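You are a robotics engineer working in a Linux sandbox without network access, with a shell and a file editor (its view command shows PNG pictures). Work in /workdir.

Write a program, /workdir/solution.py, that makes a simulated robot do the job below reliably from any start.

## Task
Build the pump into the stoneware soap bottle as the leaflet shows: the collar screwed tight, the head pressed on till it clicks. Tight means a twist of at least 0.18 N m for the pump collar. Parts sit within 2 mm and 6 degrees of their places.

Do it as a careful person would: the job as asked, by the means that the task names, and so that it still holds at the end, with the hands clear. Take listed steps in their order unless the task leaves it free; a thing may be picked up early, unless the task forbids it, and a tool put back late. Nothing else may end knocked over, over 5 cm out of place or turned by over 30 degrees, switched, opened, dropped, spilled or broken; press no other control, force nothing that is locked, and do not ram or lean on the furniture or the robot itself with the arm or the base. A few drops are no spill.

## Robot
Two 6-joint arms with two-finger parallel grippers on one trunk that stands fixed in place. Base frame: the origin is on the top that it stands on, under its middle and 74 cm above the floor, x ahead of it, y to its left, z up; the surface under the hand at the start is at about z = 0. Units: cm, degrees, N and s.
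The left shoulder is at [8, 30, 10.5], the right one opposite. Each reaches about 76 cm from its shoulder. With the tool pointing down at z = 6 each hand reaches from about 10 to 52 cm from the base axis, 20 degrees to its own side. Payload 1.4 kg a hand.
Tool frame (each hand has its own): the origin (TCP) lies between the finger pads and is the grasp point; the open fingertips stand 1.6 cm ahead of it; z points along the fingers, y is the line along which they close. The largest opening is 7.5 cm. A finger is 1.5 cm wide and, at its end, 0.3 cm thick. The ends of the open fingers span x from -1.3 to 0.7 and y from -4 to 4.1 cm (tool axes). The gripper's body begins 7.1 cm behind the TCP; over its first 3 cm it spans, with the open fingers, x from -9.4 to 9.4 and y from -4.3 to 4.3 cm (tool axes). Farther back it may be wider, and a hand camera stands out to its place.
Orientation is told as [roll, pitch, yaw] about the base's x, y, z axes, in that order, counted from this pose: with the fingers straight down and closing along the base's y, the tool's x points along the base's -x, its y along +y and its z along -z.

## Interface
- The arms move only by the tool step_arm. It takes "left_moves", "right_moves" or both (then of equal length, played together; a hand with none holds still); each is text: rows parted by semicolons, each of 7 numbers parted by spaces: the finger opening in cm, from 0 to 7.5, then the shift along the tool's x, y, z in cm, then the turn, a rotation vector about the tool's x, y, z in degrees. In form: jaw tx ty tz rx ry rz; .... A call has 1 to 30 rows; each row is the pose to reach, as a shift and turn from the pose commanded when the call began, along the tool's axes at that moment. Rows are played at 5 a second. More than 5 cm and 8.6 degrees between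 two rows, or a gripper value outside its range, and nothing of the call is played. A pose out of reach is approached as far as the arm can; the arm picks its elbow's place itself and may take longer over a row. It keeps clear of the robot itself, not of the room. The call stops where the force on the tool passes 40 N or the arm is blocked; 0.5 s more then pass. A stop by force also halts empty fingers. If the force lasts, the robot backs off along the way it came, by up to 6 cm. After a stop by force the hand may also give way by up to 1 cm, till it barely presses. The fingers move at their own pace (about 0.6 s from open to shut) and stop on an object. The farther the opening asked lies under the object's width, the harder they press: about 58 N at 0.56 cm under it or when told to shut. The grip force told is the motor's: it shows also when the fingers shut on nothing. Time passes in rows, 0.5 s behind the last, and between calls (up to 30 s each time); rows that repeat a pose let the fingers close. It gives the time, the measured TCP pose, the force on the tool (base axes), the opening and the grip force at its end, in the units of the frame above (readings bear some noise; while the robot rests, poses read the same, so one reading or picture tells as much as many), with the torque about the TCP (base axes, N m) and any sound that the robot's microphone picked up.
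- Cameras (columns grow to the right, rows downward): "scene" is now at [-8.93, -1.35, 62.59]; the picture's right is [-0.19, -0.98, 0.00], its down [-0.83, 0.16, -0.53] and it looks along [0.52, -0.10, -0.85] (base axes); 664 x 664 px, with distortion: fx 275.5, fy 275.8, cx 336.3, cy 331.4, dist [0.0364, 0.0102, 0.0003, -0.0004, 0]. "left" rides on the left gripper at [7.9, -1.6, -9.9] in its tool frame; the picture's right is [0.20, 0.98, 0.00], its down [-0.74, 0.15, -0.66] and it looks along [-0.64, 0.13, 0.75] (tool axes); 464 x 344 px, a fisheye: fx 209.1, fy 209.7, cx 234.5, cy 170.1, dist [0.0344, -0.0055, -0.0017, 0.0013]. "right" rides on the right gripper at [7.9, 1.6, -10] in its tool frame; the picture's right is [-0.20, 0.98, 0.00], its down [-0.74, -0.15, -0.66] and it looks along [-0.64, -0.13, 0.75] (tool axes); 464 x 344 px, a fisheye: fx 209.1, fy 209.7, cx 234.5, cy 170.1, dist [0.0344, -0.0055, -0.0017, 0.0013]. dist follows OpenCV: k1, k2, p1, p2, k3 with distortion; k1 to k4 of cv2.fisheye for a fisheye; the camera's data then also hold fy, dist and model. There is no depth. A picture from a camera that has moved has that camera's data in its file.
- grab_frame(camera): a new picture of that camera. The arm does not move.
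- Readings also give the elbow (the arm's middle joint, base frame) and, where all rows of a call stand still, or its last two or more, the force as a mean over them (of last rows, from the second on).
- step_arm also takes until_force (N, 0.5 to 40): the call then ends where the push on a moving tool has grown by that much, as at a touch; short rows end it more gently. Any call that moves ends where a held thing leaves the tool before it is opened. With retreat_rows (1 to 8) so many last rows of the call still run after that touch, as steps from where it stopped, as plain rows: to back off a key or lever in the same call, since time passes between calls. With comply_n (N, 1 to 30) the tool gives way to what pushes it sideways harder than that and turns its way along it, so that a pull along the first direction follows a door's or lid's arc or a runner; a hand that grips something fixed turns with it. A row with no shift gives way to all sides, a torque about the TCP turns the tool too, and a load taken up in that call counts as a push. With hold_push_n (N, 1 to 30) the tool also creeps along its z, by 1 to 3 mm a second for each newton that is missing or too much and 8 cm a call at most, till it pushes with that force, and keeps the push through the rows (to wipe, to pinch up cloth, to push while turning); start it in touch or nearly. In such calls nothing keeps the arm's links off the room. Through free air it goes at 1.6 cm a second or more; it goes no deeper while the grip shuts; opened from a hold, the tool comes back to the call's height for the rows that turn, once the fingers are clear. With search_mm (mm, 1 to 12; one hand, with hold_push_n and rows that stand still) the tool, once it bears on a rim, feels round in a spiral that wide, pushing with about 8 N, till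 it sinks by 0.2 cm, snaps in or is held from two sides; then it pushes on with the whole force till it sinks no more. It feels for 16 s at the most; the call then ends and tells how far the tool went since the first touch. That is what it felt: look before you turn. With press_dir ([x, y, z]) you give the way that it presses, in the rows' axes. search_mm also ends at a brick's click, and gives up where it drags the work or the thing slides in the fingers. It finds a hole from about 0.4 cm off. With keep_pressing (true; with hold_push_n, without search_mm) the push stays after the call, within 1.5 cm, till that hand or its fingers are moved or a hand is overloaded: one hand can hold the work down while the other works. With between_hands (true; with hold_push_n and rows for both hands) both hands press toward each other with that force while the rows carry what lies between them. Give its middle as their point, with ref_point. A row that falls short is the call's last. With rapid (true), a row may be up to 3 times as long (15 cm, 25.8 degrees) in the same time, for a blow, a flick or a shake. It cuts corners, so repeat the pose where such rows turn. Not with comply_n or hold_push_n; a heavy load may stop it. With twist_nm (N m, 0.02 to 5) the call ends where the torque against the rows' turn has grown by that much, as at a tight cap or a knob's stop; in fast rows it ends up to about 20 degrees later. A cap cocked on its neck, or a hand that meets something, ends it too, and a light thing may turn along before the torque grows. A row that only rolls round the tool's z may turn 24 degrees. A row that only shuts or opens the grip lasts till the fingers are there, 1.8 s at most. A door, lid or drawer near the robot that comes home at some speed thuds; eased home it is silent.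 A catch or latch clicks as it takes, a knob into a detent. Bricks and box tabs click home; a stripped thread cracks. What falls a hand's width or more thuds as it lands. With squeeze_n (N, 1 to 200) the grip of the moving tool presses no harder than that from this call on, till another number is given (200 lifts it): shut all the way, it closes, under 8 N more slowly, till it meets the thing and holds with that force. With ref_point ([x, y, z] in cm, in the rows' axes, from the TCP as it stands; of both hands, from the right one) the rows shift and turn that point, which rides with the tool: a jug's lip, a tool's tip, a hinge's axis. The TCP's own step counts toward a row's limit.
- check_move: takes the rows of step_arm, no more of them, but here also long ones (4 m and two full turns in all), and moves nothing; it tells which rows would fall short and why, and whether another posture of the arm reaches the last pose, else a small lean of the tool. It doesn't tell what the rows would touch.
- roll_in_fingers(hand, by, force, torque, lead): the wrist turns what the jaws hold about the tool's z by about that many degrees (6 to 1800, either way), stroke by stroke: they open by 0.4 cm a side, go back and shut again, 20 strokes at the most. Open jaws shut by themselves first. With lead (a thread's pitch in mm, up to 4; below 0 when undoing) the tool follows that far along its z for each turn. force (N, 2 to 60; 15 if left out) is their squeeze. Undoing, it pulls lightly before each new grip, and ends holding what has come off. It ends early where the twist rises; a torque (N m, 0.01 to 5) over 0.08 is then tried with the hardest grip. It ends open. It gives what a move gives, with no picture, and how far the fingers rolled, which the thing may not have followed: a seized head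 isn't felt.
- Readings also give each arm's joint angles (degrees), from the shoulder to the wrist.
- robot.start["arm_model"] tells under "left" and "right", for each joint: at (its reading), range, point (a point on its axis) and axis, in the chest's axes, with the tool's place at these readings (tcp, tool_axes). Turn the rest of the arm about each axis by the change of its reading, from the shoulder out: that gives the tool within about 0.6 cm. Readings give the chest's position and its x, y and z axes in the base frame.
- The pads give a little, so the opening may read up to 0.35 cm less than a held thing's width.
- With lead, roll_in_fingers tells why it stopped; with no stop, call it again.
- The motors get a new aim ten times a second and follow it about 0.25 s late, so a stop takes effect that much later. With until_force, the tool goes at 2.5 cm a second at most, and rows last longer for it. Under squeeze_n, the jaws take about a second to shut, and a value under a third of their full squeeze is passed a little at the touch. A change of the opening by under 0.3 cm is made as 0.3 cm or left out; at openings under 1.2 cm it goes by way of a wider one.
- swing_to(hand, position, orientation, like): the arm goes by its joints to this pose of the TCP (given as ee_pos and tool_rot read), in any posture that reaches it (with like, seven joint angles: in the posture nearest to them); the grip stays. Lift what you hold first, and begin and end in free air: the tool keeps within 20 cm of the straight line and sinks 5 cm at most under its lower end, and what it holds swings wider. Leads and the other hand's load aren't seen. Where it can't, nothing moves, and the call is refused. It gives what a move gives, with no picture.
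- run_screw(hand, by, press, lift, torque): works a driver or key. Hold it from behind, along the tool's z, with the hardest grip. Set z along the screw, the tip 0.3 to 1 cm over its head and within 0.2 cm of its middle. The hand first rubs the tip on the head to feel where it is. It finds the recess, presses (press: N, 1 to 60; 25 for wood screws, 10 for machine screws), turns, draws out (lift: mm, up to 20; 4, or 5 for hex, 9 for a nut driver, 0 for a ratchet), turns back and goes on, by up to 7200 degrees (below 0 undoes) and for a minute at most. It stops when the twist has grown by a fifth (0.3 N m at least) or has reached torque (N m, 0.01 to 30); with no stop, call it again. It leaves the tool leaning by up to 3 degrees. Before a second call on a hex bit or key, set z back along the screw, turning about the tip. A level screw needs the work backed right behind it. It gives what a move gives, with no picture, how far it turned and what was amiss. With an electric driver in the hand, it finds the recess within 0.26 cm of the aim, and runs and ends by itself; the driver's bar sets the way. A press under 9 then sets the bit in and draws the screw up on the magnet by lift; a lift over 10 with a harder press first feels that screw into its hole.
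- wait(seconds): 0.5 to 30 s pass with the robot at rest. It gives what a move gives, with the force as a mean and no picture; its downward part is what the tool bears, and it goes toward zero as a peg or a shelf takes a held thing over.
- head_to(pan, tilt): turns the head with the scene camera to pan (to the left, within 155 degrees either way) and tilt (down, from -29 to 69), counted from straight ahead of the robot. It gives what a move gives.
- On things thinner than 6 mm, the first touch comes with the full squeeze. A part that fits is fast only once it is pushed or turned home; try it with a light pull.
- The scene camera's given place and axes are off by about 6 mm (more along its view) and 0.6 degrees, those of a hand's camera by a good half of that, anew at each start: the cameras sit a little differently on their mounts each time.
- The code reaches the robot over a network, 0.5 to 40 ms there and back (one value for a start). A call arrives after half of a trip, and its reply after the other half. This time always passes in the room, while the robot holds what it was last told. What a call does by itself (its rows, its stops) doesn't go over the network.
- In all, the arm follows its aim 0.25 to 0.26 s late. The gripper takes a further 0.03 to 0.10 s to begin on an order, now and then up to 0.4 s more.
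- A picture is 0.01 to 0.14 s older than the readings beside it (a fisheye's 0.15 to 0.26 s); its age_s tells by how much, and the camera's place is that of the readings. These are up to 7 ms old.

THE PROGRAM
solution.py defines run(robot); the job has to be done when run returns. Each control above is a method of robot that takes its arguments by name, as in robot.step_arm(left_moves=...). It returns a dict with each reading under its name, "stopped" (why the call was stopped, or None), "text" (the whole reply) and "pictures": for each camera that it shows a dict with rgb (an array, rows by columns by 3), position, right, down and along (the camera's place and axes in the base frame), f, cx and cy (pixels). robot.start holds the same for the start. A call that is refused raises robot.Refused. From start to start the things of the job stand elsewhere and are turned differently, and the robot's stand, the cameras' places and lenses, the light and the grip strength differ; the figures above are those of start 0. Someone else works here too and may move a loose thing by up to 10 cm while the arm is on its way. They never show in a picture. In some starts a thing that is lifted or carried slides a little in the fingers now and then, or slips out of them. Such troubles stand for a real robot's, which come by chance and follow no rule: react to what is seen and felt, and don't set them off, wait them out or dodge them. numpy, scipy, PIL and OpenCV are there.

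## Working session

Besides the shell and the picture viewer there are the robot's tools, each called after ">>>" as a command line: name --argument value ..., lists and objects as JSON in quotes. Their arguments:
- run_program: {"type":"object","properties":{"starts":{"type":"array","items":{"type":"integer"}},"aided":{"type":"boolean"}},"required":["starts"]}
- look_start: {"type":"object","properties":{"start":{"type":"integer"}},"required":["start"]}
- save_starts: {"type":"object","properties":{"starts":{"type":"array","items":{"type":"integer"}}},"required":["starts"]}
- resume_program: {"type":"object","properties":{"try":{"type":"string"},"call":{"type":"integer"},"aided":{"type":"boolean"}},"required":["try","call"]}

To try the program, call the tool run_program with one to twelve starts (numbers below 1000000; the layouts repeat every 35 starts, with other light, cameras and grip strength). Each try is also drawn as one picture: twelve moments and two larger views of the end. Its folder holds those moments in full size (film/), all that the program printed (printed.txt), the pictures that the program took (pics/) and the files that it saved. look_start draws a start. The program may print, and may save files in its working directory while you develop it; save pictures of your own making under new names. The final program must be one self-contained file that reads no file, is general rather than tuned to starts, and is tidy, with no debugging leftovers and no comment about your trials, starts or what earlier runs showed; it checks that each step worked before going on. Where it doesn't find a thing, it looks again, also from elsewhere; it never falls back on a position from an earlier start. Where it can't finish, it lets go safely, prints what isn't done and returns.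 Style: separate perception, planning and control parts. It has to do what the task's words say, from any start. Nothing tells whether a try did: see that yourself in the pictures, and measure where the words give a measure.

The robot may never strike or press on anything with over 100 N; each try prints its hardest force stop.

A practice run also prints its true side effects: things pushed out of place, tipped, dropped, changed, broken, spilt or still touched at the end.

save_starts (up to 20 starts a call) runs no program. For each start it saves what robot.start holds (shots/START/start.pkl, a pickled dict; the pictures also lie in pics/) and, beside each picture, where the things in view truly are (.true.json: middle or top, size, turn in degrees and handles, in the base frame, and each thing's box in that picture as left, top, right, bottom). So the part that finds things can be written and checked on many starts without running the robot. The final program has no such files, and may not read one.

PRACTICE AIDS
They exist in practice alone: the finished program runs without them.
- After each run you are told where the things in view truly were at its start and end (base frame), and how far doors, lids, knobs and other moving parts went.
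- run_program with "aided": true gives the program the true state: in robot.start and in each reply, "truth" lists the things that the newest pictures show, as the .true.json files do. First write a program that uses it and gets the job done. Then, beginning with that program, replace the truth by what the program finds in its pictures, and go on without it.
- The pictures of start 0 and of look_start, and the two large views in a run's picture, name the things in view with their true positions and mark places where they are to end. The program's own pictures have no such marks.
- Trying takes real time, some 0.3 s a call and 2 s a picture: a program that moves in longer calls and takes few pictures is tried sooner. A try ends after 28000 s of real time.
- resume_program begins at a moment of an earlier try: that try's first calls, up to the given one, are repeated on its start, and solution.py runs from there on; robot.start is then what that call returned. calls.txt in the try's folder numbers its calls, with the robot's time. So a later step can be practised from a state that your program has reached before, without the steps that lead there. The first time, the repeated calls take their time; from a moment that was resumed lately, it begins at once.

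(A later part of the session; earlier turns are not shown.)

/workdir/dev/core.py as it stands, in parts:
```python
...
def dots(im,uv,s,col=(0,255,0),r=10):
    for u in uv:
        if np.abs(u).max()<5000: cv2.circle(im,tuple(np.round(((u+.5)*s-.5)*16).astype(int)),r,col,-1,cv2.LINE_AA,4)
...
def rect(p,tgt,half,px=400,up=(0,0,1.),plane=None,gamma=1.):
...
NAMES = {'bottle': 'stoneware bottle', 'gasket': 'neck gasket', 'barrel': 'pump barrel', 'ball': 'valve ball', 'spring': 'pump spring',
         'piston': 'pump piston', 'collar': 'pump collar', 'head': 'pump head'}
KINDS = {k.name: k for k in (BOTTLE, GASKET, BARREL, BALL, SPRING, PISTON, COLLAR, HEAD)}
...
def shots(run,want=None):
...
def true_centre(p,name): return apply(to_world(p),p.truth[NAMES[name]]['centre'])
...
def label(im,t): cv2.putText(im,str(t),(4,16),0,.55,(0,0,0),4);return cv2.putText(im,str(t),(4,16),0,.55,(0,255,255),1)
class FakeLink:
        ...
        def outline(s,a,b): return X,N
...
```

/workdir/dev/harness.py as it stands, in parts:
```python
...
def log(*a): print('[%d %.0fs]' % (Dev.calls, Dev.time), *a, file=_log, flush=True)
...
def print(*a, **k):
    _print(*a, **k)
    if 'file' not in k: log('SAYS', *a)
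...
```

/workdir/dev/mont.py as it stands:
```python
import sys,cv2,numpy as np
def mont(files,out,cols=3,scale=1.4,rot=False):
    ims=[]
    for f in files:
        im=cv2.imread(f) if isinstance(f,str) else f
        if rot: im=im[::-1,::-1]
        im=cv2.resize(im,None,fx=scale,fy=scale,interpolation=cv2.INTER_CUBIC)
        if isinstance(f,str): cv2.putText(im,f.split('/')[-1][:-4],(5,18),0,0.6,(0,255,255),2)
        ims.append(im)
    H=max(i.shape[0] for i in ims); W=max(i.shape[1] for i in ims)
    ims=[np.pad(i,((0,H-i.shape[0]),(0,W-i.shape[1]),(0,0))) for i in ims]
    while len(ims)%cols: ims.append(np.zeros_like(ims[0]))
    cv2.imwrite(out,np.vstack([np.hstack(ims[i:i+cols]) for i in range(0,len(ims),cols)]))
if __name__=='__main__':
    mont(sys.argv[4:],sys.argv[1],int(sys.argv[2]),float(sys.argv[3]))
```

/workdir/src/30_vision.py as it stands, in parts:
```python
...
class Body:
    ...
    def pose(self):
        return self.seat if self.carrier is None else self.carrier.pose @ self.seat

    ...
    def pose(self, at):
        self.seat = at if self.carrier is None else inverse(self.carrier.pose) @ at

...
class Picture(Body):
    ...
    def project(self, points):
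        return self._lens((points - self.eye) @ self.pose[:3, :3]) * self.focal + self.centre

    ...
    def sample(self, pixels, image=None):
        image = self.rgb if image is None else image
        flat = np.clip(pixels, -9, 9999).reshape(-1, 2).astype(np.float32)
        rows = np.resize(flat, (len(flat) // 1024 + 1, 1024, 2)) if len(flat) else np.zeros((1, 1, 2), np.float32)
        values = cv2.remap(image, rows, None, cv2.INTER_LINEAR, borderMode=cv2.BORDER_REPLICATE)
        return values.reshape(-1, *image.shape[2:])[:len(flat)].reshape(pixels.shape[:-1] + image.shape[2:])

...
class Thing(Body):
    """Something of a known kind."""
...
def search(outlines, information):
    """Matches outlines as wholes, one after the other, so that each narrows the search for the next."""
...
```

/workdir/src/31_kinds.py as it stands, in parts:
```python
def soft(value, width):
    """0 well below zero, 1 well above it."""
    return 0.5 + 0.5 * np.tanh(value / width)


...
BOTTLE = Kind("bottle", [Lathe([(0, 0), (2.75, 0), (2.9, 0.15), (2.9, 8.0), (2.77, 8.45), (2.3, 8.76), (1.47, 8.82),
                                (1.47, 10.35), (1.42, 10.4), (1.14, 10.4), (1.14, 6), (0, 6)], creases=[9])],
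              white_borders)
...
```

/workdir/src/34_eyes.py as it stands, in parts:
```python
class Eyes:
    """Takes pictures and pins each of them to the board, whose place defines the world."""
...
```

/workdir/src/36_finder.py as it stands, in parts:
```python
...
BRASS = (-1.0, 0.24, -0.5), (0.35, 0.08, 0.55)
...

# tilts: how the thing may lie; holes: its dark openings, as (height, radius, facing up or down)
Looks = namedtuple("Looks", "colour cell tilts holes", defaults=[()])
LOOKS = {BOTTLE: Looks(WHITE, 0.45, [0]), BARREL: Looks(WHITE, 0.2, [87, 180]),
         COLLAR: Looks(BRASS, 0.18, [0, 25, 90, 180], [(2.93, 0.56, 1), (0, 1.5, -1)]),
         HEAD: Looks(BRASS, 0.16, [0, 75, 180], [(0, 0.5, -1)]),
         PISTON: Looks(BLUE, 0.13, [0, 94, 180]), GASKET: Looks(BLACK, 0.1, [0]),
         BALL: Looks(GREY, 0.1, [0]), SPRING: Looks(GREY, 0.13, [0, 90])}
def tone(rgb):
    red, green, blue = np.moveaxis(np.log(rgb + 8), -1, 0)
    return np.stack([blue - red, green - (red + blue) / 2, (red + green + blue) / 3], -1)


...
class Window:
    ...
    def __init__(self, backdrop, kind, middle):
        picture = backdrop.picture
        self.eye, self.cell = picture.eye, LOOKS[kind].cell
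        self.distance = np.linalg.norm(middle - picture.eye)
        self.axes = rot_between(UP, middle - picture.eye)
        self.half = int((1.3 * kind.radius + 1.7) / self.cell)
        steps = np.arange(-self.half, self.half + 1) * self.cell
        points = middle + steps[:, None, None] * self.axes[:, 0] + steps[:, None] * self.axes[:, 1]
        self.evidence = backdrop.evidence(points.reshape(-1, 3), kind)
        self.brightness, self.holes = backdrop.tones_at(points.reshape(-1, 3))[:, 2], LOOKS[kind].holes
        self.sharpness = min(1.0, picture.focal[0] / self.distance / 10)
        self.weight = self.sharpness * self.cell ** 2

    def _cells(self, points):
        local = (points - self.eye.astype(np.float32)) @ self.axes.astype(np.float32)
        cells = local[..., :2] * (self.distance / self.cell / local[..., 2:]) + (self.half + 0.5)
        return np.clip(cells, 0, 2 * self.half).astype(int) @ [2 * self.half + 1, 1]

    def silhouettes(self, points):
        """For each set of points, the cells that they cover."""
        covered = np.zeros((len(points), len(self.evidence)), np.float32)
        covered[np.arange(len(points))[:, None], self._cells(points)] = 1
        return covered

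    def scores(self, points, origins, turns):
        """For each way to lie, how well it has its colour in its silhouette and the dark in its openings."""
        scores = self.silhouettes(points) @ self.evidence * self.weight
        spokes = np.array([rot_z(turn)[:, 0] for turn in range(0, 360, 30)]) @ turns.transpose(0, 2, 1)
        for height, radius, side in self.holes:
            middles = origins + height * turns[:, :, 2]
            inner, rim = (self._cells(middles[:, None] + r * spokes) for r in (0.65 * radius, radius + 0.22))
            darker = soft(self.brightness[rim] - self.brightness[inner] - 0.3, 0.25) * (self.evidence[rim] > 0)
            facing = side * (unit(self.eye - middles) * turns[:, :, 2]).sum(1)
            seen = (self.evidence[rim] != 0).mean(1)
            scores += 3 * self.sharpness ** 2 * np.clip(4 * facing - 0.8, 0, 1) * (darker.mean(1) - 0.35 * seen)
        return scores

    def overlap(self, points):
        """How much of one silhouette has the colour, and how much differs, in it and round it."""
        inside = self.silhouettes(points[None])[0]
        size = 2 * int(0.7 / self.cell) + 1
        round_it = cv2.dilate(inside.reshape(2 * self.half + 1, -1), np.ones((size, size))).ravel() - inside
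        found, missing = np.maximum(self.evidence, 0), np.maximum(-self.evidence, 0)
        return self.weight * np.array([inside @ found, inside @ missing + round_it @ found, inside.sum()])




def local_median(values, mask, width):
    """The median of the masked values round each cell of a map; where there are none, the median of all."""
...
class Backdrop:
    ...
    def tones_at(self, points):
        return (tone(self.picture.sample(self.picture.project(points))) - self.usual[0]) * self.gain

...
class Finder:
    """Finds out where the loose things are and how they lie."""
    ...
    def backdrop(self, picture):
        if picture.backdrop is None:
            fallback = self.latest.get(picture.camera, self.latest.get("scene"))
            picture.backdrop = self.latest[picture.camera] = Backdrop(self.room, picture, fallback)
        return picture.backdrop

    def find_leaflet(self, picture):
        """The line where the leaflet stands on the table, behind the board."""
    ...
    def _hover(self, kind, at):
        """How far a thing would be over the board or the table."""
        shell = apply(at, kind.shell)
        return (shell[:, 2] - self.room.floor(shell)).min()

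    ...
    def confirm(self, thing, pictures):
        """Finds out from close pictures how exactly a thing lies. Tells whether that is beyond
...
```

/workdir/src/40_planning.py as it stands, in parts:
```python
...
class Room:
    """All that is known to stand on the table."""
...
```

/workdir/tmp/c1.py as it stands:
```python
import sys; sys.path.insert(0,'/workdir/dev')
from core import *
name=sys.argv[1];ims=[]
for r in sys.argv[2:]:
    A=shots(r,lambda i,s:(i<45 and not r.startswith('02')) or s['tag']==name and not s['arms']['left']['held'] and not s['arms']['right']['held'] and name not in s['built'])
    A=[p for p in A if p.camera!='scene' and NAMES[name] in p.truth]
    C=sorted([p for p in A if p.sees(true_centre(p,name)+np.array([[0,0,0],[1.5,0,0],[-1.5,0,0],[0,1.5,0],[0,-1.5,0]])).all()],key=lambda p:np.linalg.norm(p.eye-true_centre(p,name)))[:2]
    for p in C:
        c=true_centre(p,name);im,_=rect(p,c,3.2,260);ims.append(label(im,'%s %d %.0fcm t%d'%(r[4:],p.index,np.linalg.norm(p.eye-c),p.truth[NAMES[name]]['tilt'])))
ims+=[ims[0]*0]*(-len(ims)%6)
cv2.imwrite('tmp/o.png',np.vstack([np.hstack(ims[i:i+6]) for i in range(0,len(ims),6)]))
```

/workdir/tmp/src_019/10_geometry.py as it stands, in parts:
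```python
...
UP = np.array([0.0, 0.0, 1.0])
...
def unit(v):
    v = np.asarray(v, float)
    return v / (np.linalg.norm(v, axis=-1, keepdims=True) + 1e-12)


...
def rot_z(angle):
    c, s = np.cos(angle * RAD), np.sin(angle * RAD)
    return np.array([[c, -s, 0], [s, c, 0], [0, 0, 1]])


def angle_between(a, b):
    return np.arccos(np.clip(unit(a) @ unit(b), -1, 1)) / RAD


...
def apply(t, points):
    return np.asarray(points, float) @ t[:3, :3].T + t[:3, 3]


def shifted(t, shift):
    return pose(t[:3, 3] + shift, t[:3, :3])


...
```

View /workdir/tmp/o.png

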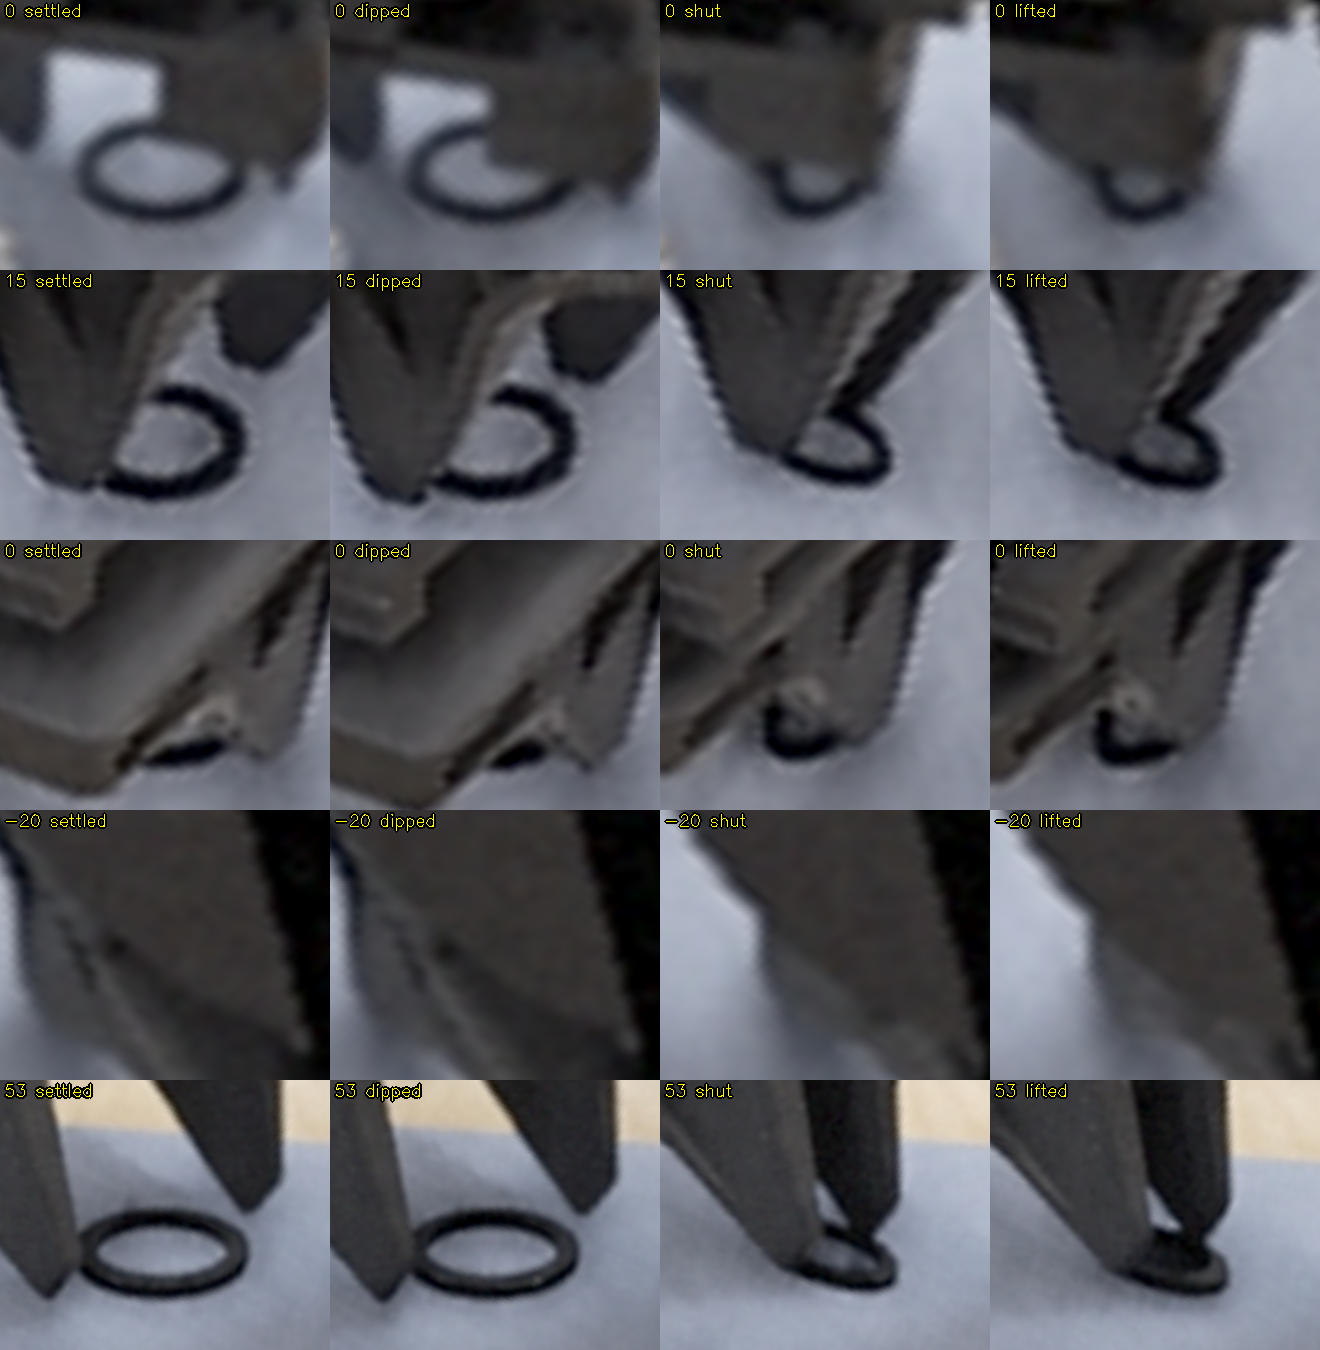

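```bash
cd /workdir; python3 - <<'E'
import re,glob
from collections import defaultdict
S=defaultdict(list)
for f in sorted(glob.glob('runs/02[01]_*/log.txt')):
    L=open(f).read().split('\n');seen=set()
    for i,l in enumerate(L):
        m=re.search(r'\] gate (\w+)',l)
        if m:
            n=m.group(1);p=L[i-1].split('|')[-1].split()
            if p[0]==n: S[n].append((f[14:16].strip('/'),p[1].split('/')[0],p[-1] if p[-1][0]=='T' else ''))
for n,v in S.items():
    d=defaultdict(list)
    for r,s,t in v:d[r].append(s[1:]+(t if t and int(t[1:])>4 else ''))
    print(n,' | '.join(r+': '+' '.join(x[:6]) for r,x in d.items()))
E
cat tmp/f4.py; python3 tmp/c1.py head 021_start0 021_start2 021_start3 021_start12 021_start15 021_start21 020_start8 020_start20 01*_start33 01*_start31 01*_start19 01*_start22 2>&1 | tail -3; ls runs
```

```text
gasket 20: .70 .49 | 8: .75 .71 .69 | 0: .20T25 .25T25 .22T25 .22T25 | 12: .78 .70 .70 .66 | 15: .76 .59 .63 | 2: .73 .65 .55 | 21: .69 .73 .74 | 22: .66 .60 .54 .54 | 3: .57 .58 .50 | 33: .73 .64 | 7: .62 .59 .50 .52
barrel 20: .47 .38 .39 .36 .36 | 8: .68 .52 .58 .61 | 0: .68 .50 .52 .53 .48 .48 | 12: .69 .65 .72 .72 .66 | 15: .65 .61 .57 | 2: .82 .75 .71 .78 .63 | 21: .62 .51 .55 .55 .56 .60 | 22: .70 .56 .61 .60 .67 | 3: .58 .55 .53 .50 .46 | 33: .62 .46 .48 .39 .37 | 7: .58 .59 .62 .60 .60 .60
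spring 20: .28 .42 .40 .39 | 8: .46 .48 | 0: .46 .48T8 .56T6 .51T6 .40T10 .40T17 | 12: .50 .41 .47T5 | 15: .52 .64 .59 | 2: .61 .62 .66 | 21: .37 .44 .35 .49 .41 .46 | 3: .25 .47 .48 | 7: .56 .58 .57 .57
piston 20: .73 .67 .71 .69 .68 | 8: .74 .66 .76 .70 .76 .71 | 0: .67 .70 .67 .59 .62 .66 | 12: .66 .65 | 15: .77 .74 .69 .74 .73 | 2: .79 .72 .72 .72 | 21: .65 .58 .72 .65 .70 | 3: .64 .54 | 7: .72 .61 .62 .52 .61 .60
collar 20: .68 .58 .57 .58 .61 .61 | 8: .57 .55 .57 .58 .61 .57 | 0: .62 .67 .66 .61 .61 .61 | 12: .58 .68 .64 .67 .65 | 15: .48T19 .52 .48 .54 | 2: .67 .60 .57 | 21: .63 .60 .66 .67 .67 .68 | 3: .52T6 .47T6 .49T6 .48T6 .51T6 .52 | 7: .52 .50 .41 .39 .43
head 20: .44 .45 .42 .42 .42 .45 | 8: .61 .61 .63 .61 .62 .61 | 0: .56 .51 .60 .56 .54 .54 | 12: .52 .58 .51 .52 .53 | 15: .54 .60 .58 .58 | 2: .57 .63 .63 .58 .59 .58 | 21: .41T55 .44T54 .42T55 .41T55 | 3: .61 .65 .59
import sys; sys.path.insert(0,'/workdir/dev')
from core import *
import core
core.note=lambda *a:0
r,name=sys.argv[1:3];k=KINDS[name]
A=shots(r,lambda i,s:i<45);P=[p for p in A if p.tag=='survey'];P=[p for h in SIDE for p in [p for p in P if p.camera==h][:3]];sc=[p for p in A if p.camera=='scene' and p.index<20][:2][-1]
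L=FakeLink(A[0]);E=Eyes(L);room=E.room=Room(A[0].board);F=Finder(E)
F.find_leaflet(sc);F.find(BOTTLE,[sc]);print('bottle',room.things['bottle'].position,true_centre(sc,'bottle'),true_centre(P[-1],'bottle'),'true',true_centre(P[-1],name),sc.index)
for q in PEG_SEATS: room.expect_on_peg(q)
for place,views in F._places(k,[sc]+P,6):
    m=F.matches(k,place,views)[0] if views else None
    print(place,[v.index for v in views],m and (round(m.score,1),round(m.fit,2),apply(m.pose,k.middle)))
c=true_centre(P[-1],name);ims=[];print('leaflet',apply(inverse(room.board.pose),room.leaflet[:3,3]))
for p in [sc]+P:
    if not p.sees(c[None]).all(): continue
    w=Window(F.backdrop(p),k,c);n=2*w.half+1;e=w.evidence.reshape(n,n)
    st=np.arange(-w.half,w.half+1)*w.cell;rgb=p.sample(p.project(c+st[:,None,None]*w.axes[:,0]+st[:,None]*w.axes[:,1]))[...,::-1]
    ims.append(cv2.resize(np.vstack([rgb,np.stack([128+127*e]*3,-1)]).astype(np.uint8),(300,600)))
cv2.imwrite('tmp/o.png',np.hstack(ims))
    for i,s in enumerate(pickle.load(open(rundir(run)+'/shots.pkl','rb'))):
                                     ~~~~^^^^^^^^^^^^^^^^^^^^^^^^^^^^^^^
FileNotFoundError: [Errno 2] No such file or directory: '/workdir/runs/015_start33/shots.pkl'
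003_start0
004_start12
005_start13
006_start12
006_start25
006_start31
007_start31
008_start31
009_start25
009_start31
010_start12
010_start31
011_start31
012_start0
013_start15
013_start19
013_start2
013_start21
013_start3
013_start33
014_start12
014_start31
014_start33
014_start8
015_start12
015_start33
016_start20
016_start8
017_start8
018_start8
019_start8
020_start20
020_start8
021_start0
021_start12
021_start15
021_start19
021_start2
021_start21
021_start22
021_start3
021_start33
021_start7
022_start19
```

View /workdir/tmp/o.png

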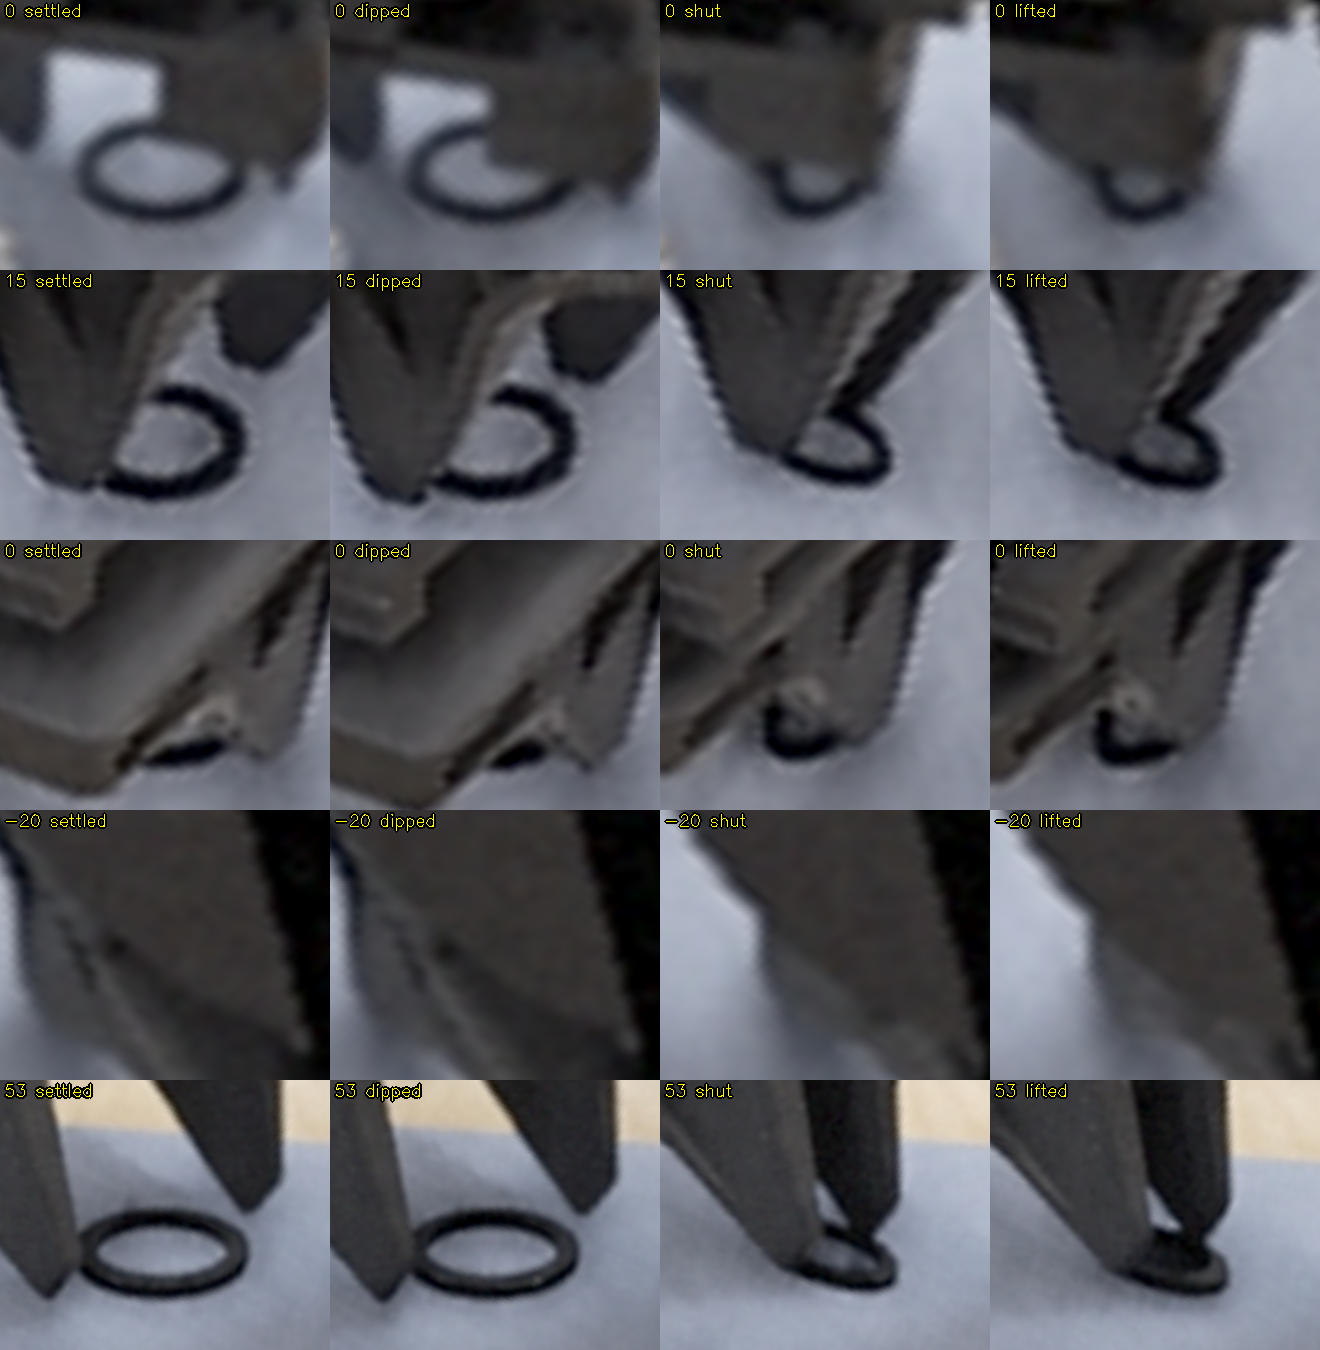

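```bash
cd /workdir; sed -i 's/\[:2\]$/[:int(os.environ.get("N",2))]/' tmp/c1.py; N=3 python3 tmp/c1.py head 021_start0 021_start2 021_start3 021_start15 021_start21 020_start20 013_start19 013_start33 2>&1 | tail -3; grep -h "pump head" -A0 runs/021_start2/log.txt | head -2; grep -h "rival head\|head.*err\|WAY head\|SAYS" runs/021_start2/log.txt runs/021_start0/log.txt| cut -c1-150 | grep -v "piston" | head -70
```

```text
[13 13s] found head fit 0.79 at [ 26.09 -25.19   0.08] t7 err [-0.23  0.01 -0.01]
[37 62s] found head fit 0.76 at [ 26.28 -24.95   0.09] t7 err [-0.05  0.02 -0.09]
[507 870s]   rival head score 6.82 fit 0.77 t3 -> t0 support 0.57
[507 870s]   rival head score 6.01 fit 0.70 t73 -> t75 support 0.49
[507 870s]   rival head score 5.75 fit 0.68 t87 -> t88 support 0.37
[507 870s]   rival head score 5.61 fit 0.74 t170 -> t180 support 0.42
[507 870s]   measured #77 pics [206] | head 0.57/116 t0.2 err [-0.03 -0.15  0.  ]
[507 870s] WAY head cost 0.3 right 0 lean 30 open 3.8600000000000003 cpu 106
[511 879s]   measured #78 pics [208] | head 0.77/136 t0.5 err [ 0.02 -0.07  0.02]
[522 900s] SAYS the head slipped out of the fingers
[532 916s] found head fit 0.75 at [ 34.69 -14.85   3.47] t172 err [-0.33 -0.07  0.06] T180
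[535 923s]   rival head score 6.13 fit 0.71 t171 -> t180 support 0.65
[535 923s]   measured #80 pics [216] | head 0.64/176 t179.8 err [ 0.02 -0.    0.  ] T180
[535 923s] WAY head cost 4.1 right spare lean 180 open 3.0 cpu 113
[539 934s]   measured #81 pics [218] | head 0.57/157 t180.0 err [ 0.02  0.02 -0.02] T180
[550 950s] SAYS the head slipped out of the fingers
[558 961s] found head fit 0.73 at [ 36.95 -13.38   3.45] t173 err [-0.23 -0.18  0.2 ] T180
[561 966s]   rival head score 6.62 fit 0.76 t178 -> t180 support 0.57
[561 966s]   measured #83 pics [224] | head 0.57/171 t179.9 err [-0.02 -0.   -0.  ] T180
[561 966s] WAY head cost 3.9 right spare lean 180 open 3.0 cpu 121
[565 973s]   measured #84 pics [226] | head 0.64/153 t179.4 err [ 0.   -0.02 -0.02] T180
[783 1247s] SAYS The pump is built.
[13 13s] found head fit 0.80 at [40.25 -9.93  1.4 ] t16 err [ 0.14 -0.13 -0.25]
[37 56s] found head fit 0.76 at [40.22 -9.63  1.47] t20 err [0.03 0.11 0.06]
[50 87s] SAYS the fingers did not get hold of the gasket
[491 704s] SAYS the collar slipped out of the fingers
[788 1223s] SAYS the head is not where it was seen
[793 1231s] found head fit 0.70 at [33.41 -5.35  3.38] t178 err [-0.03 -0.01  0.03] T180
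[796 1237s]   rival head score 7.82 fit 0.80 t179 -> t180 support 0.68
[796 1237s]   measured #105 pics [280] | head 0.68/154 t179.8 err [-0.01 -0.   -0.01] T180
[796 1237s] WAY head cost 4.2 right spare lean 180 open 3.0 cpu 158
[800 1246s]   measured #106 pics [282] | head 0.56/166 t179.7 err [-0.01 -0.03 -0.03] T180
[925 1423s] SAYS The pump is built.
```

View /workdir/tmp/o.png

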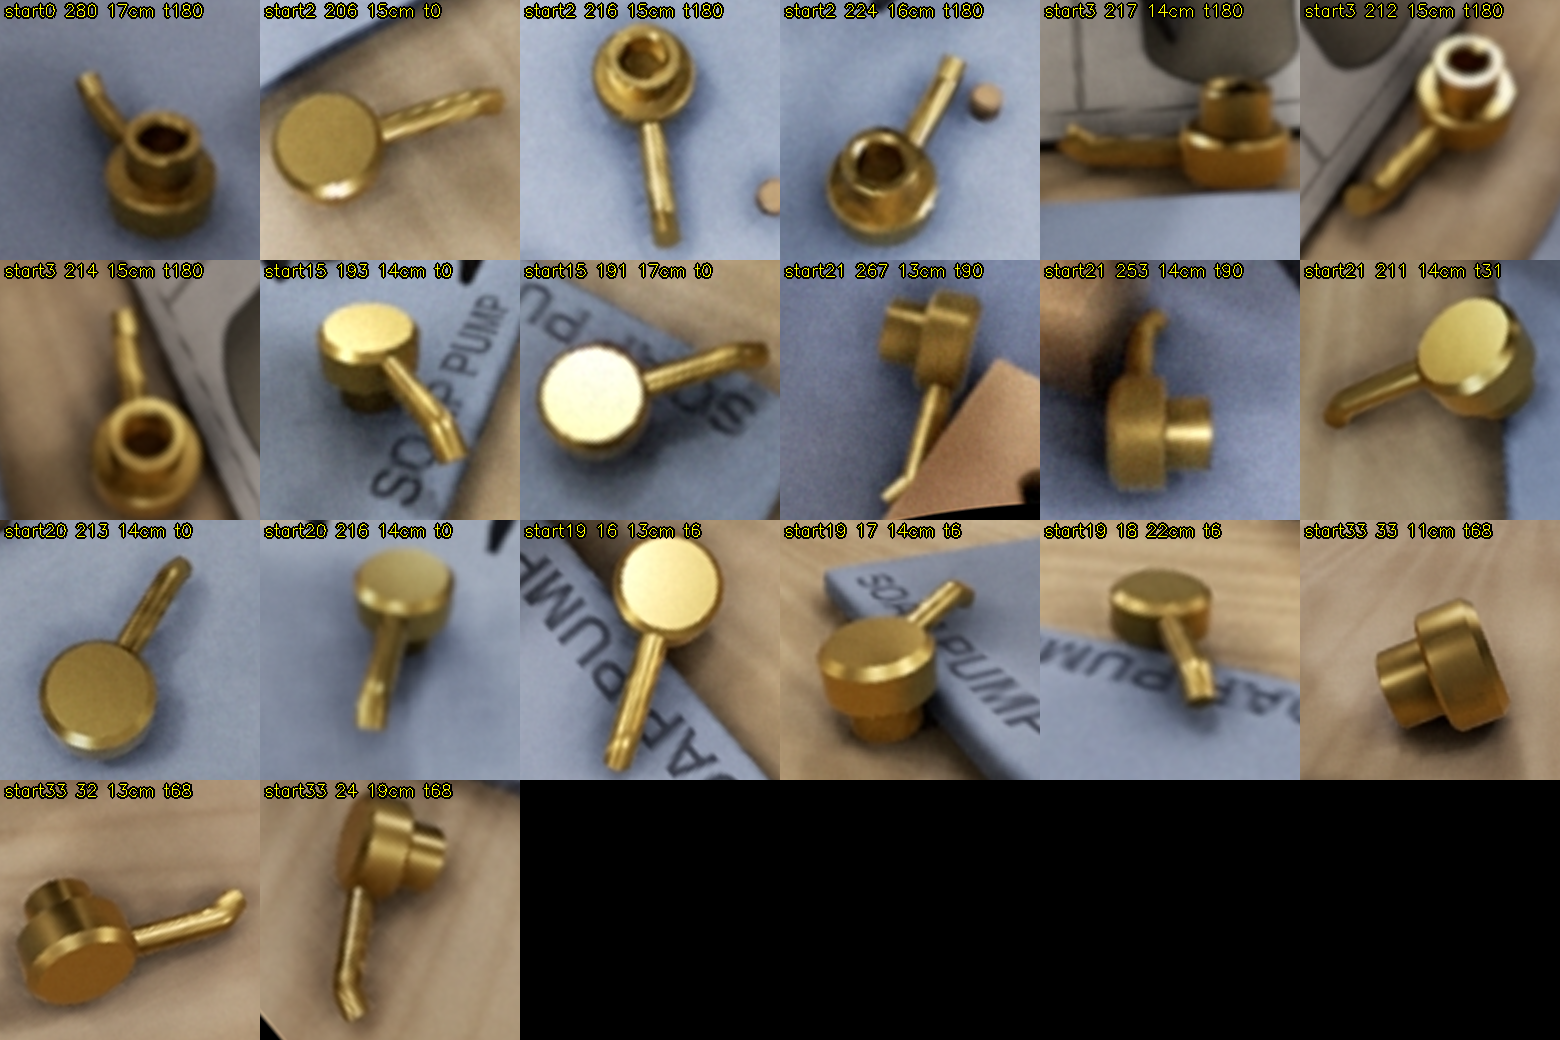

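```bash
cd /workdir; python3 - <<'E'
import re
s=open('src/36_finder.py').read()
s=s.replace('''# tilts: how the thing may lie; holes: its dark openings, as (height, radius, facing up or down)
Looks = namedtuple("Looks", "colour cell tilts holes", defaults=[()])''','''# tilts: how the thing may lie; discs: its dark holes and even faces, as (height, radius, facing up or down, is a hole)
Looks = namedtuple("Looks", "colour cell tilts discs", defaults=[()])''')
s=s.replace("[(2.93, 0.56, 1), (0, 1.5, -1)]","[(2.93, 0.56, 1, True), (0, 1.5, -1, True)]")
s=s.replace("Looks(BRASS, 0.16, [0, 75, 180], [(0, 0.5, -1)])","Looks(BRASS, 0.16, [0, 35, 75, 180], [(0, 0.5, -1, True), (2.2, 1.05, 1, False)])")
s=s.replace('''        self.eye, self.cell = picture.eye, LOOKS[kind].cell
''','''        self.picture, self.eye, self.cell, self.discs = picture, picture.eye, LOOKS[kind].cell, LOOKS[kind].discs
''')
s=s.replace('''        self.brightness, self.holes = backdrop.tones_at(points.reshape(-1, 3))[:, 2], LOOKS[kind].holes
''','')
old=s[s.index("    def scores(self, points, origins, turns):"):s.index("    def overlap(self, points):")]
new='''    def _brightness(self, points):
        return tone(self.picture.sample(self.picture.project(points)))[..., 2]

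    def scores(self, points, origins, turns):
        """For each way to lie, how well it has its colour in its silhouette and its discs in their places."""
        scores = self.silhouettes(points) @ self.evidence * self.weight
        spokes = np.array([rot_z(turn)[:, 0] for turn in range(0, 360, 30)]) @ turns.transpose(0, 2, 1)
        for height, radius, side, hole in self.discs:
            middles = (origins + height * turns[:, :, 2])[:, None]
            core, inner, rim = (self._brightness(middles + r * spokes) for r in (0.3 * radius, 0.7 * radius, radius + 0.2))
            evidence = self.evidence[self._cells(middles + (radius + 0.2) * hole * spokes)]
            if hole:
                shown = soft(rim - inner - 0.3, 0.25) * (evidence > 0)
            else:
                even = soft(0.06 - np.abs(inner + np.roll(inner, 6, 1) - core - np.roll(core, 6, 1)), 0.03)
                shown = even * soft(np.abs(rim - inner) - 0.08, 0.08) * soft(0.12 - np.abs(inner - core), 0.05)
            facing = side * (unit(self.eye - middles[:, 0]) * turns[:, :, 2]).sum(1)
            scores += 3 * self.sharpness ** 2 * np.clip(4 * facing - 0.8, 0, 1) * ((shown - 0.35) * (evidence != 0)).mean(1)
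        return scores

'''
s=s.replace(old,new)
s=s.replace('''inside.sum()])




def local_median''','''inside.sum()])


def local_median''')
open('src/36_finder.py','w').write(s)
E
cat > tmp/h1.py <<'E'
import sys; sys.path.insert(0,'/workdir/dev')
from core import *
import core
name=sys.argv[1];k=KINDS[name];ims=[]
def note(what,*a):
    if what=='rival' and os.environ.get('V'): print('      score %.2f fit %.2f t%.0f -> t%.0f support %.2f'%(a[1].score,a[1].fit,angle_between(a[1].pose[:3,2],UP),angle_between(a[2].axis,UP),a[2].support))
core.note=note
for spec in sys.argv[2:]:
    r,ks=spec.split(':');ks=[int(x) for x in ks.split(',')]
    A=shots(r,lambda i,s:i in ks or s['camera']=='scene' and i<4);sc=A[0];P=[[p for p in A if p.index==i][0] for i in ks]
    L=FakeLink(A[0]);E=Eyes(L);room=E.room=Room(A[0].board);F=Finder(E);F.find_leaflet(sc)
    room.things['bottle']=Thing(BOTTLE,pose(true_centre(P[0],'bottle')-[0,0,5.2]))
    c=true_centre(P[0],name);t=Thing(k,pose(c-k.middle+[.2,-.2,0]));t.pose=shifted(t.pose,-UP*F._hover(k,t.pose));room.things[name]=t
    for n in range(1,len(P)+1):
        t0=time.time();sure=F.confirm(t,P[:n])
        print(spec,n,'sure',sure,'t%.0f true %d'%(angle_between(t.axis,UP),P[0].truth[NAMES[name]]['tilt']),'support %.2f'%t.support,'err',apply(t.pose,k.middle)-c,'%.1fs'%(time.time()-t0))
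    for p in P[:2]:
        im,to=rect(p,c,3.3,260);X,N=t.outline(p)
        if len(X):dots(im,to(X),1,(0,0,255),12)
        ims.append(label(im,spec[4:]))
ims+=[ims[0]*0]*(-len(ims)%6)
cv2.imwrite('tmp/o.png',np.vstack([np.hstack(ims[i:i+6]) for i in range(0,len(ims),6)]))
E
V=1 python3 tmp/h1.py head 021_start21:211,213,215 021_start2:206 021_start2:216 021_start3:212,214 021_start15:191,193 021_start21:247,249 020_start20:213,216 013_start19:16,17 013_start33:33,32
```

```text
      score 5.47 fit 0.60 t2 -> t3 support 0.03
      score 5.45 fit 0.70 t24 -> t25 support 0.40
      score 4.81 fit 0.73 t76 -> t83 support 0.46
      score 4.56 fit 0.55 t9 -> t12 support 0.12
      score 4.52 fit 0.64 t22 -> t29 support 0.52
021_start21:211,213,215 1 sure False t26 true 31 support 0.39 err [-0.19 -0.66  0.88] 0.9s
      score 15.86 fit 0.77 t33 -> t30 support 0.79
021_start21:211,213,215 2 sure True t30 true 31 support 0.79 err [-0.08  0.03  0.07] 0.8s
      score 20.14 fit 0.70 t39 -> t30 support 0.72
      score 18.23 fit 0.65 t25 -> t30 support 0.76
021_start21:211,213,215 3 sure True t30 true 31 support 0.75 err [-0.06 -0.    0.05] 1.2s
      score 7.67 fit 0.76 t14 -> t11 support 0.63
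      score 7.38 fit 0.76 t18 -> t12 support 0.68
      score 6.55 fit 0.68 t72 -> t75 support 0.50
021_start2:206 1 sure False t11 true 0 support 0.65 err [ 0.   -0.14  0.11] 0.7s
      score 6.31 fit 0.73 t169 -> t172 support 0.68
021_start2:216 1 sure False t173 true 180 support 0.66 err [-0.01 -0.06  0.02] 0.6s
      score 2.64 fit 0.56 t177 -> t180 support 0.37
021_start3:212,214 1 sure True t180 true 180 support 0.39 err [ 0.05  0.32 -0.  ] 0.6s
      score 9.48 fit 0.67 t177 -> t180 support 0.43
021_start3:212,214 2 sure True t180 true 180 support 0.43 err [ 0.08 -0.14 -0.01] 0.8s
      score 5.95 fit 0.70 t4 -> t0 support 0.57
021_start15:191,193 1 sure True t0 true 0 support 0.58 err [-0.08  0.16  0.  ] 0.6s
      score 13.36 fit 0.74 t1 -> t0 support 0.60
      score 11.14 fit 0.72 t23 -> t13 support 0.49
021_start15:191,193 2 sure True t0 true 0 support 0.60 err [-0.17  0.1  -0.01] 0.9s
      score 5.42 fit 0.78 t100 -> t103 support 0.41
      score 5.34 fit 0.75 t33 -> t37 support 0.21
      score 5.33 fit 0.77 t20 -> t19 support 0.26
      score 5.20 fit 0.74 t31 -> t34 support 0.23
      score 5.03 fit 0.73 t46 -> t46 support 0.28
021_start21:247,249 1 sure False t104 true 90 support 0.39 err [-2.56 -0.04  1.78] 0.8s
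      score 10.55 fit 0.81 t86 -> t91 support 0.57
      score 9.10 fit 0.72 t63 -> t71 support 0.36
      score 8.92 fit 0.73 t40 -> t32 support 0.29
      score 8.69 fit 0.71 t71 -> t67 support 0.18
      score 8.69 fit 0.72 t65 -> t64 support 0.26
021_start21:247,249 2 sure True t91 true 90 support 0.55 err [ 0.14  0.26 -0.01] 1.2s
      score 7.74 fit 0.77 t9 -> t0 support 0.84
      score 7.19 fit 0.77 t34 -> t30 support 0.64
      score 6.73 fit 0.73 t39 -> t36 support 0.53
      score 6.25 fit 0.71 t91 -> t88 support 0.34
      score 6.22 fit 0.72 t73 -> t77 support 0.38
020_start20:213,216 1 sure True t0 true 0 support 0.83 err [ 0.04 -0.08  0.01] 0.9s
      score 14.44 fit 0.77 t5 -> t0 support 0.79
      score 13.77 fit 0.77 t22 -> t4 support 0.76
      score 12.70 fit 0.71 t27 -> t25 support 0.40
020_start20:213,216 2 sure True t0 true 0 support 0.78 err [-0.   -0.05 -0.  ] 1.0s
      score 5.30 fit 0.66 t10 -> t7 support 0.71
013_start19:16,17 1 sure False t7 true 6 support 0.69 err [0.06 0.11 0.13] 0.6s
      score 11.38 fit 0.70 t6 -> t6 support 0.70
013_start19:16,17 2 sure True t6 true 6 support 0.70 err [ 0.11 -0.    0.03] 0.8s
      score 5.42 fit 0.75 t71 -> t69 support 0.65
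      score 4.89 fit 0.71 t172 -> t164 support 0.33
      score 4.85 fit 0.69 t78 -> t76 support 0.24
      score 4.70 fit 0.67 t62 -> t68 support 0.55
      score 4.57 fit 0.67 t165 -> t167 support 0.20
013_start33:33,32 1 sure False t68 true 68 support 0.65 err [-0.26  0.13  0.21] 0.9s
      score 11.27 fit 0.72 t69 -> t68 support 0.64
      score 9.74 fit 0.71 t171 -> t159 support 0.34
013_start33:33,32 2 sure True t68 true 68 support 0.64 err [-0.27 -0.03  0.09] 1.0s
```

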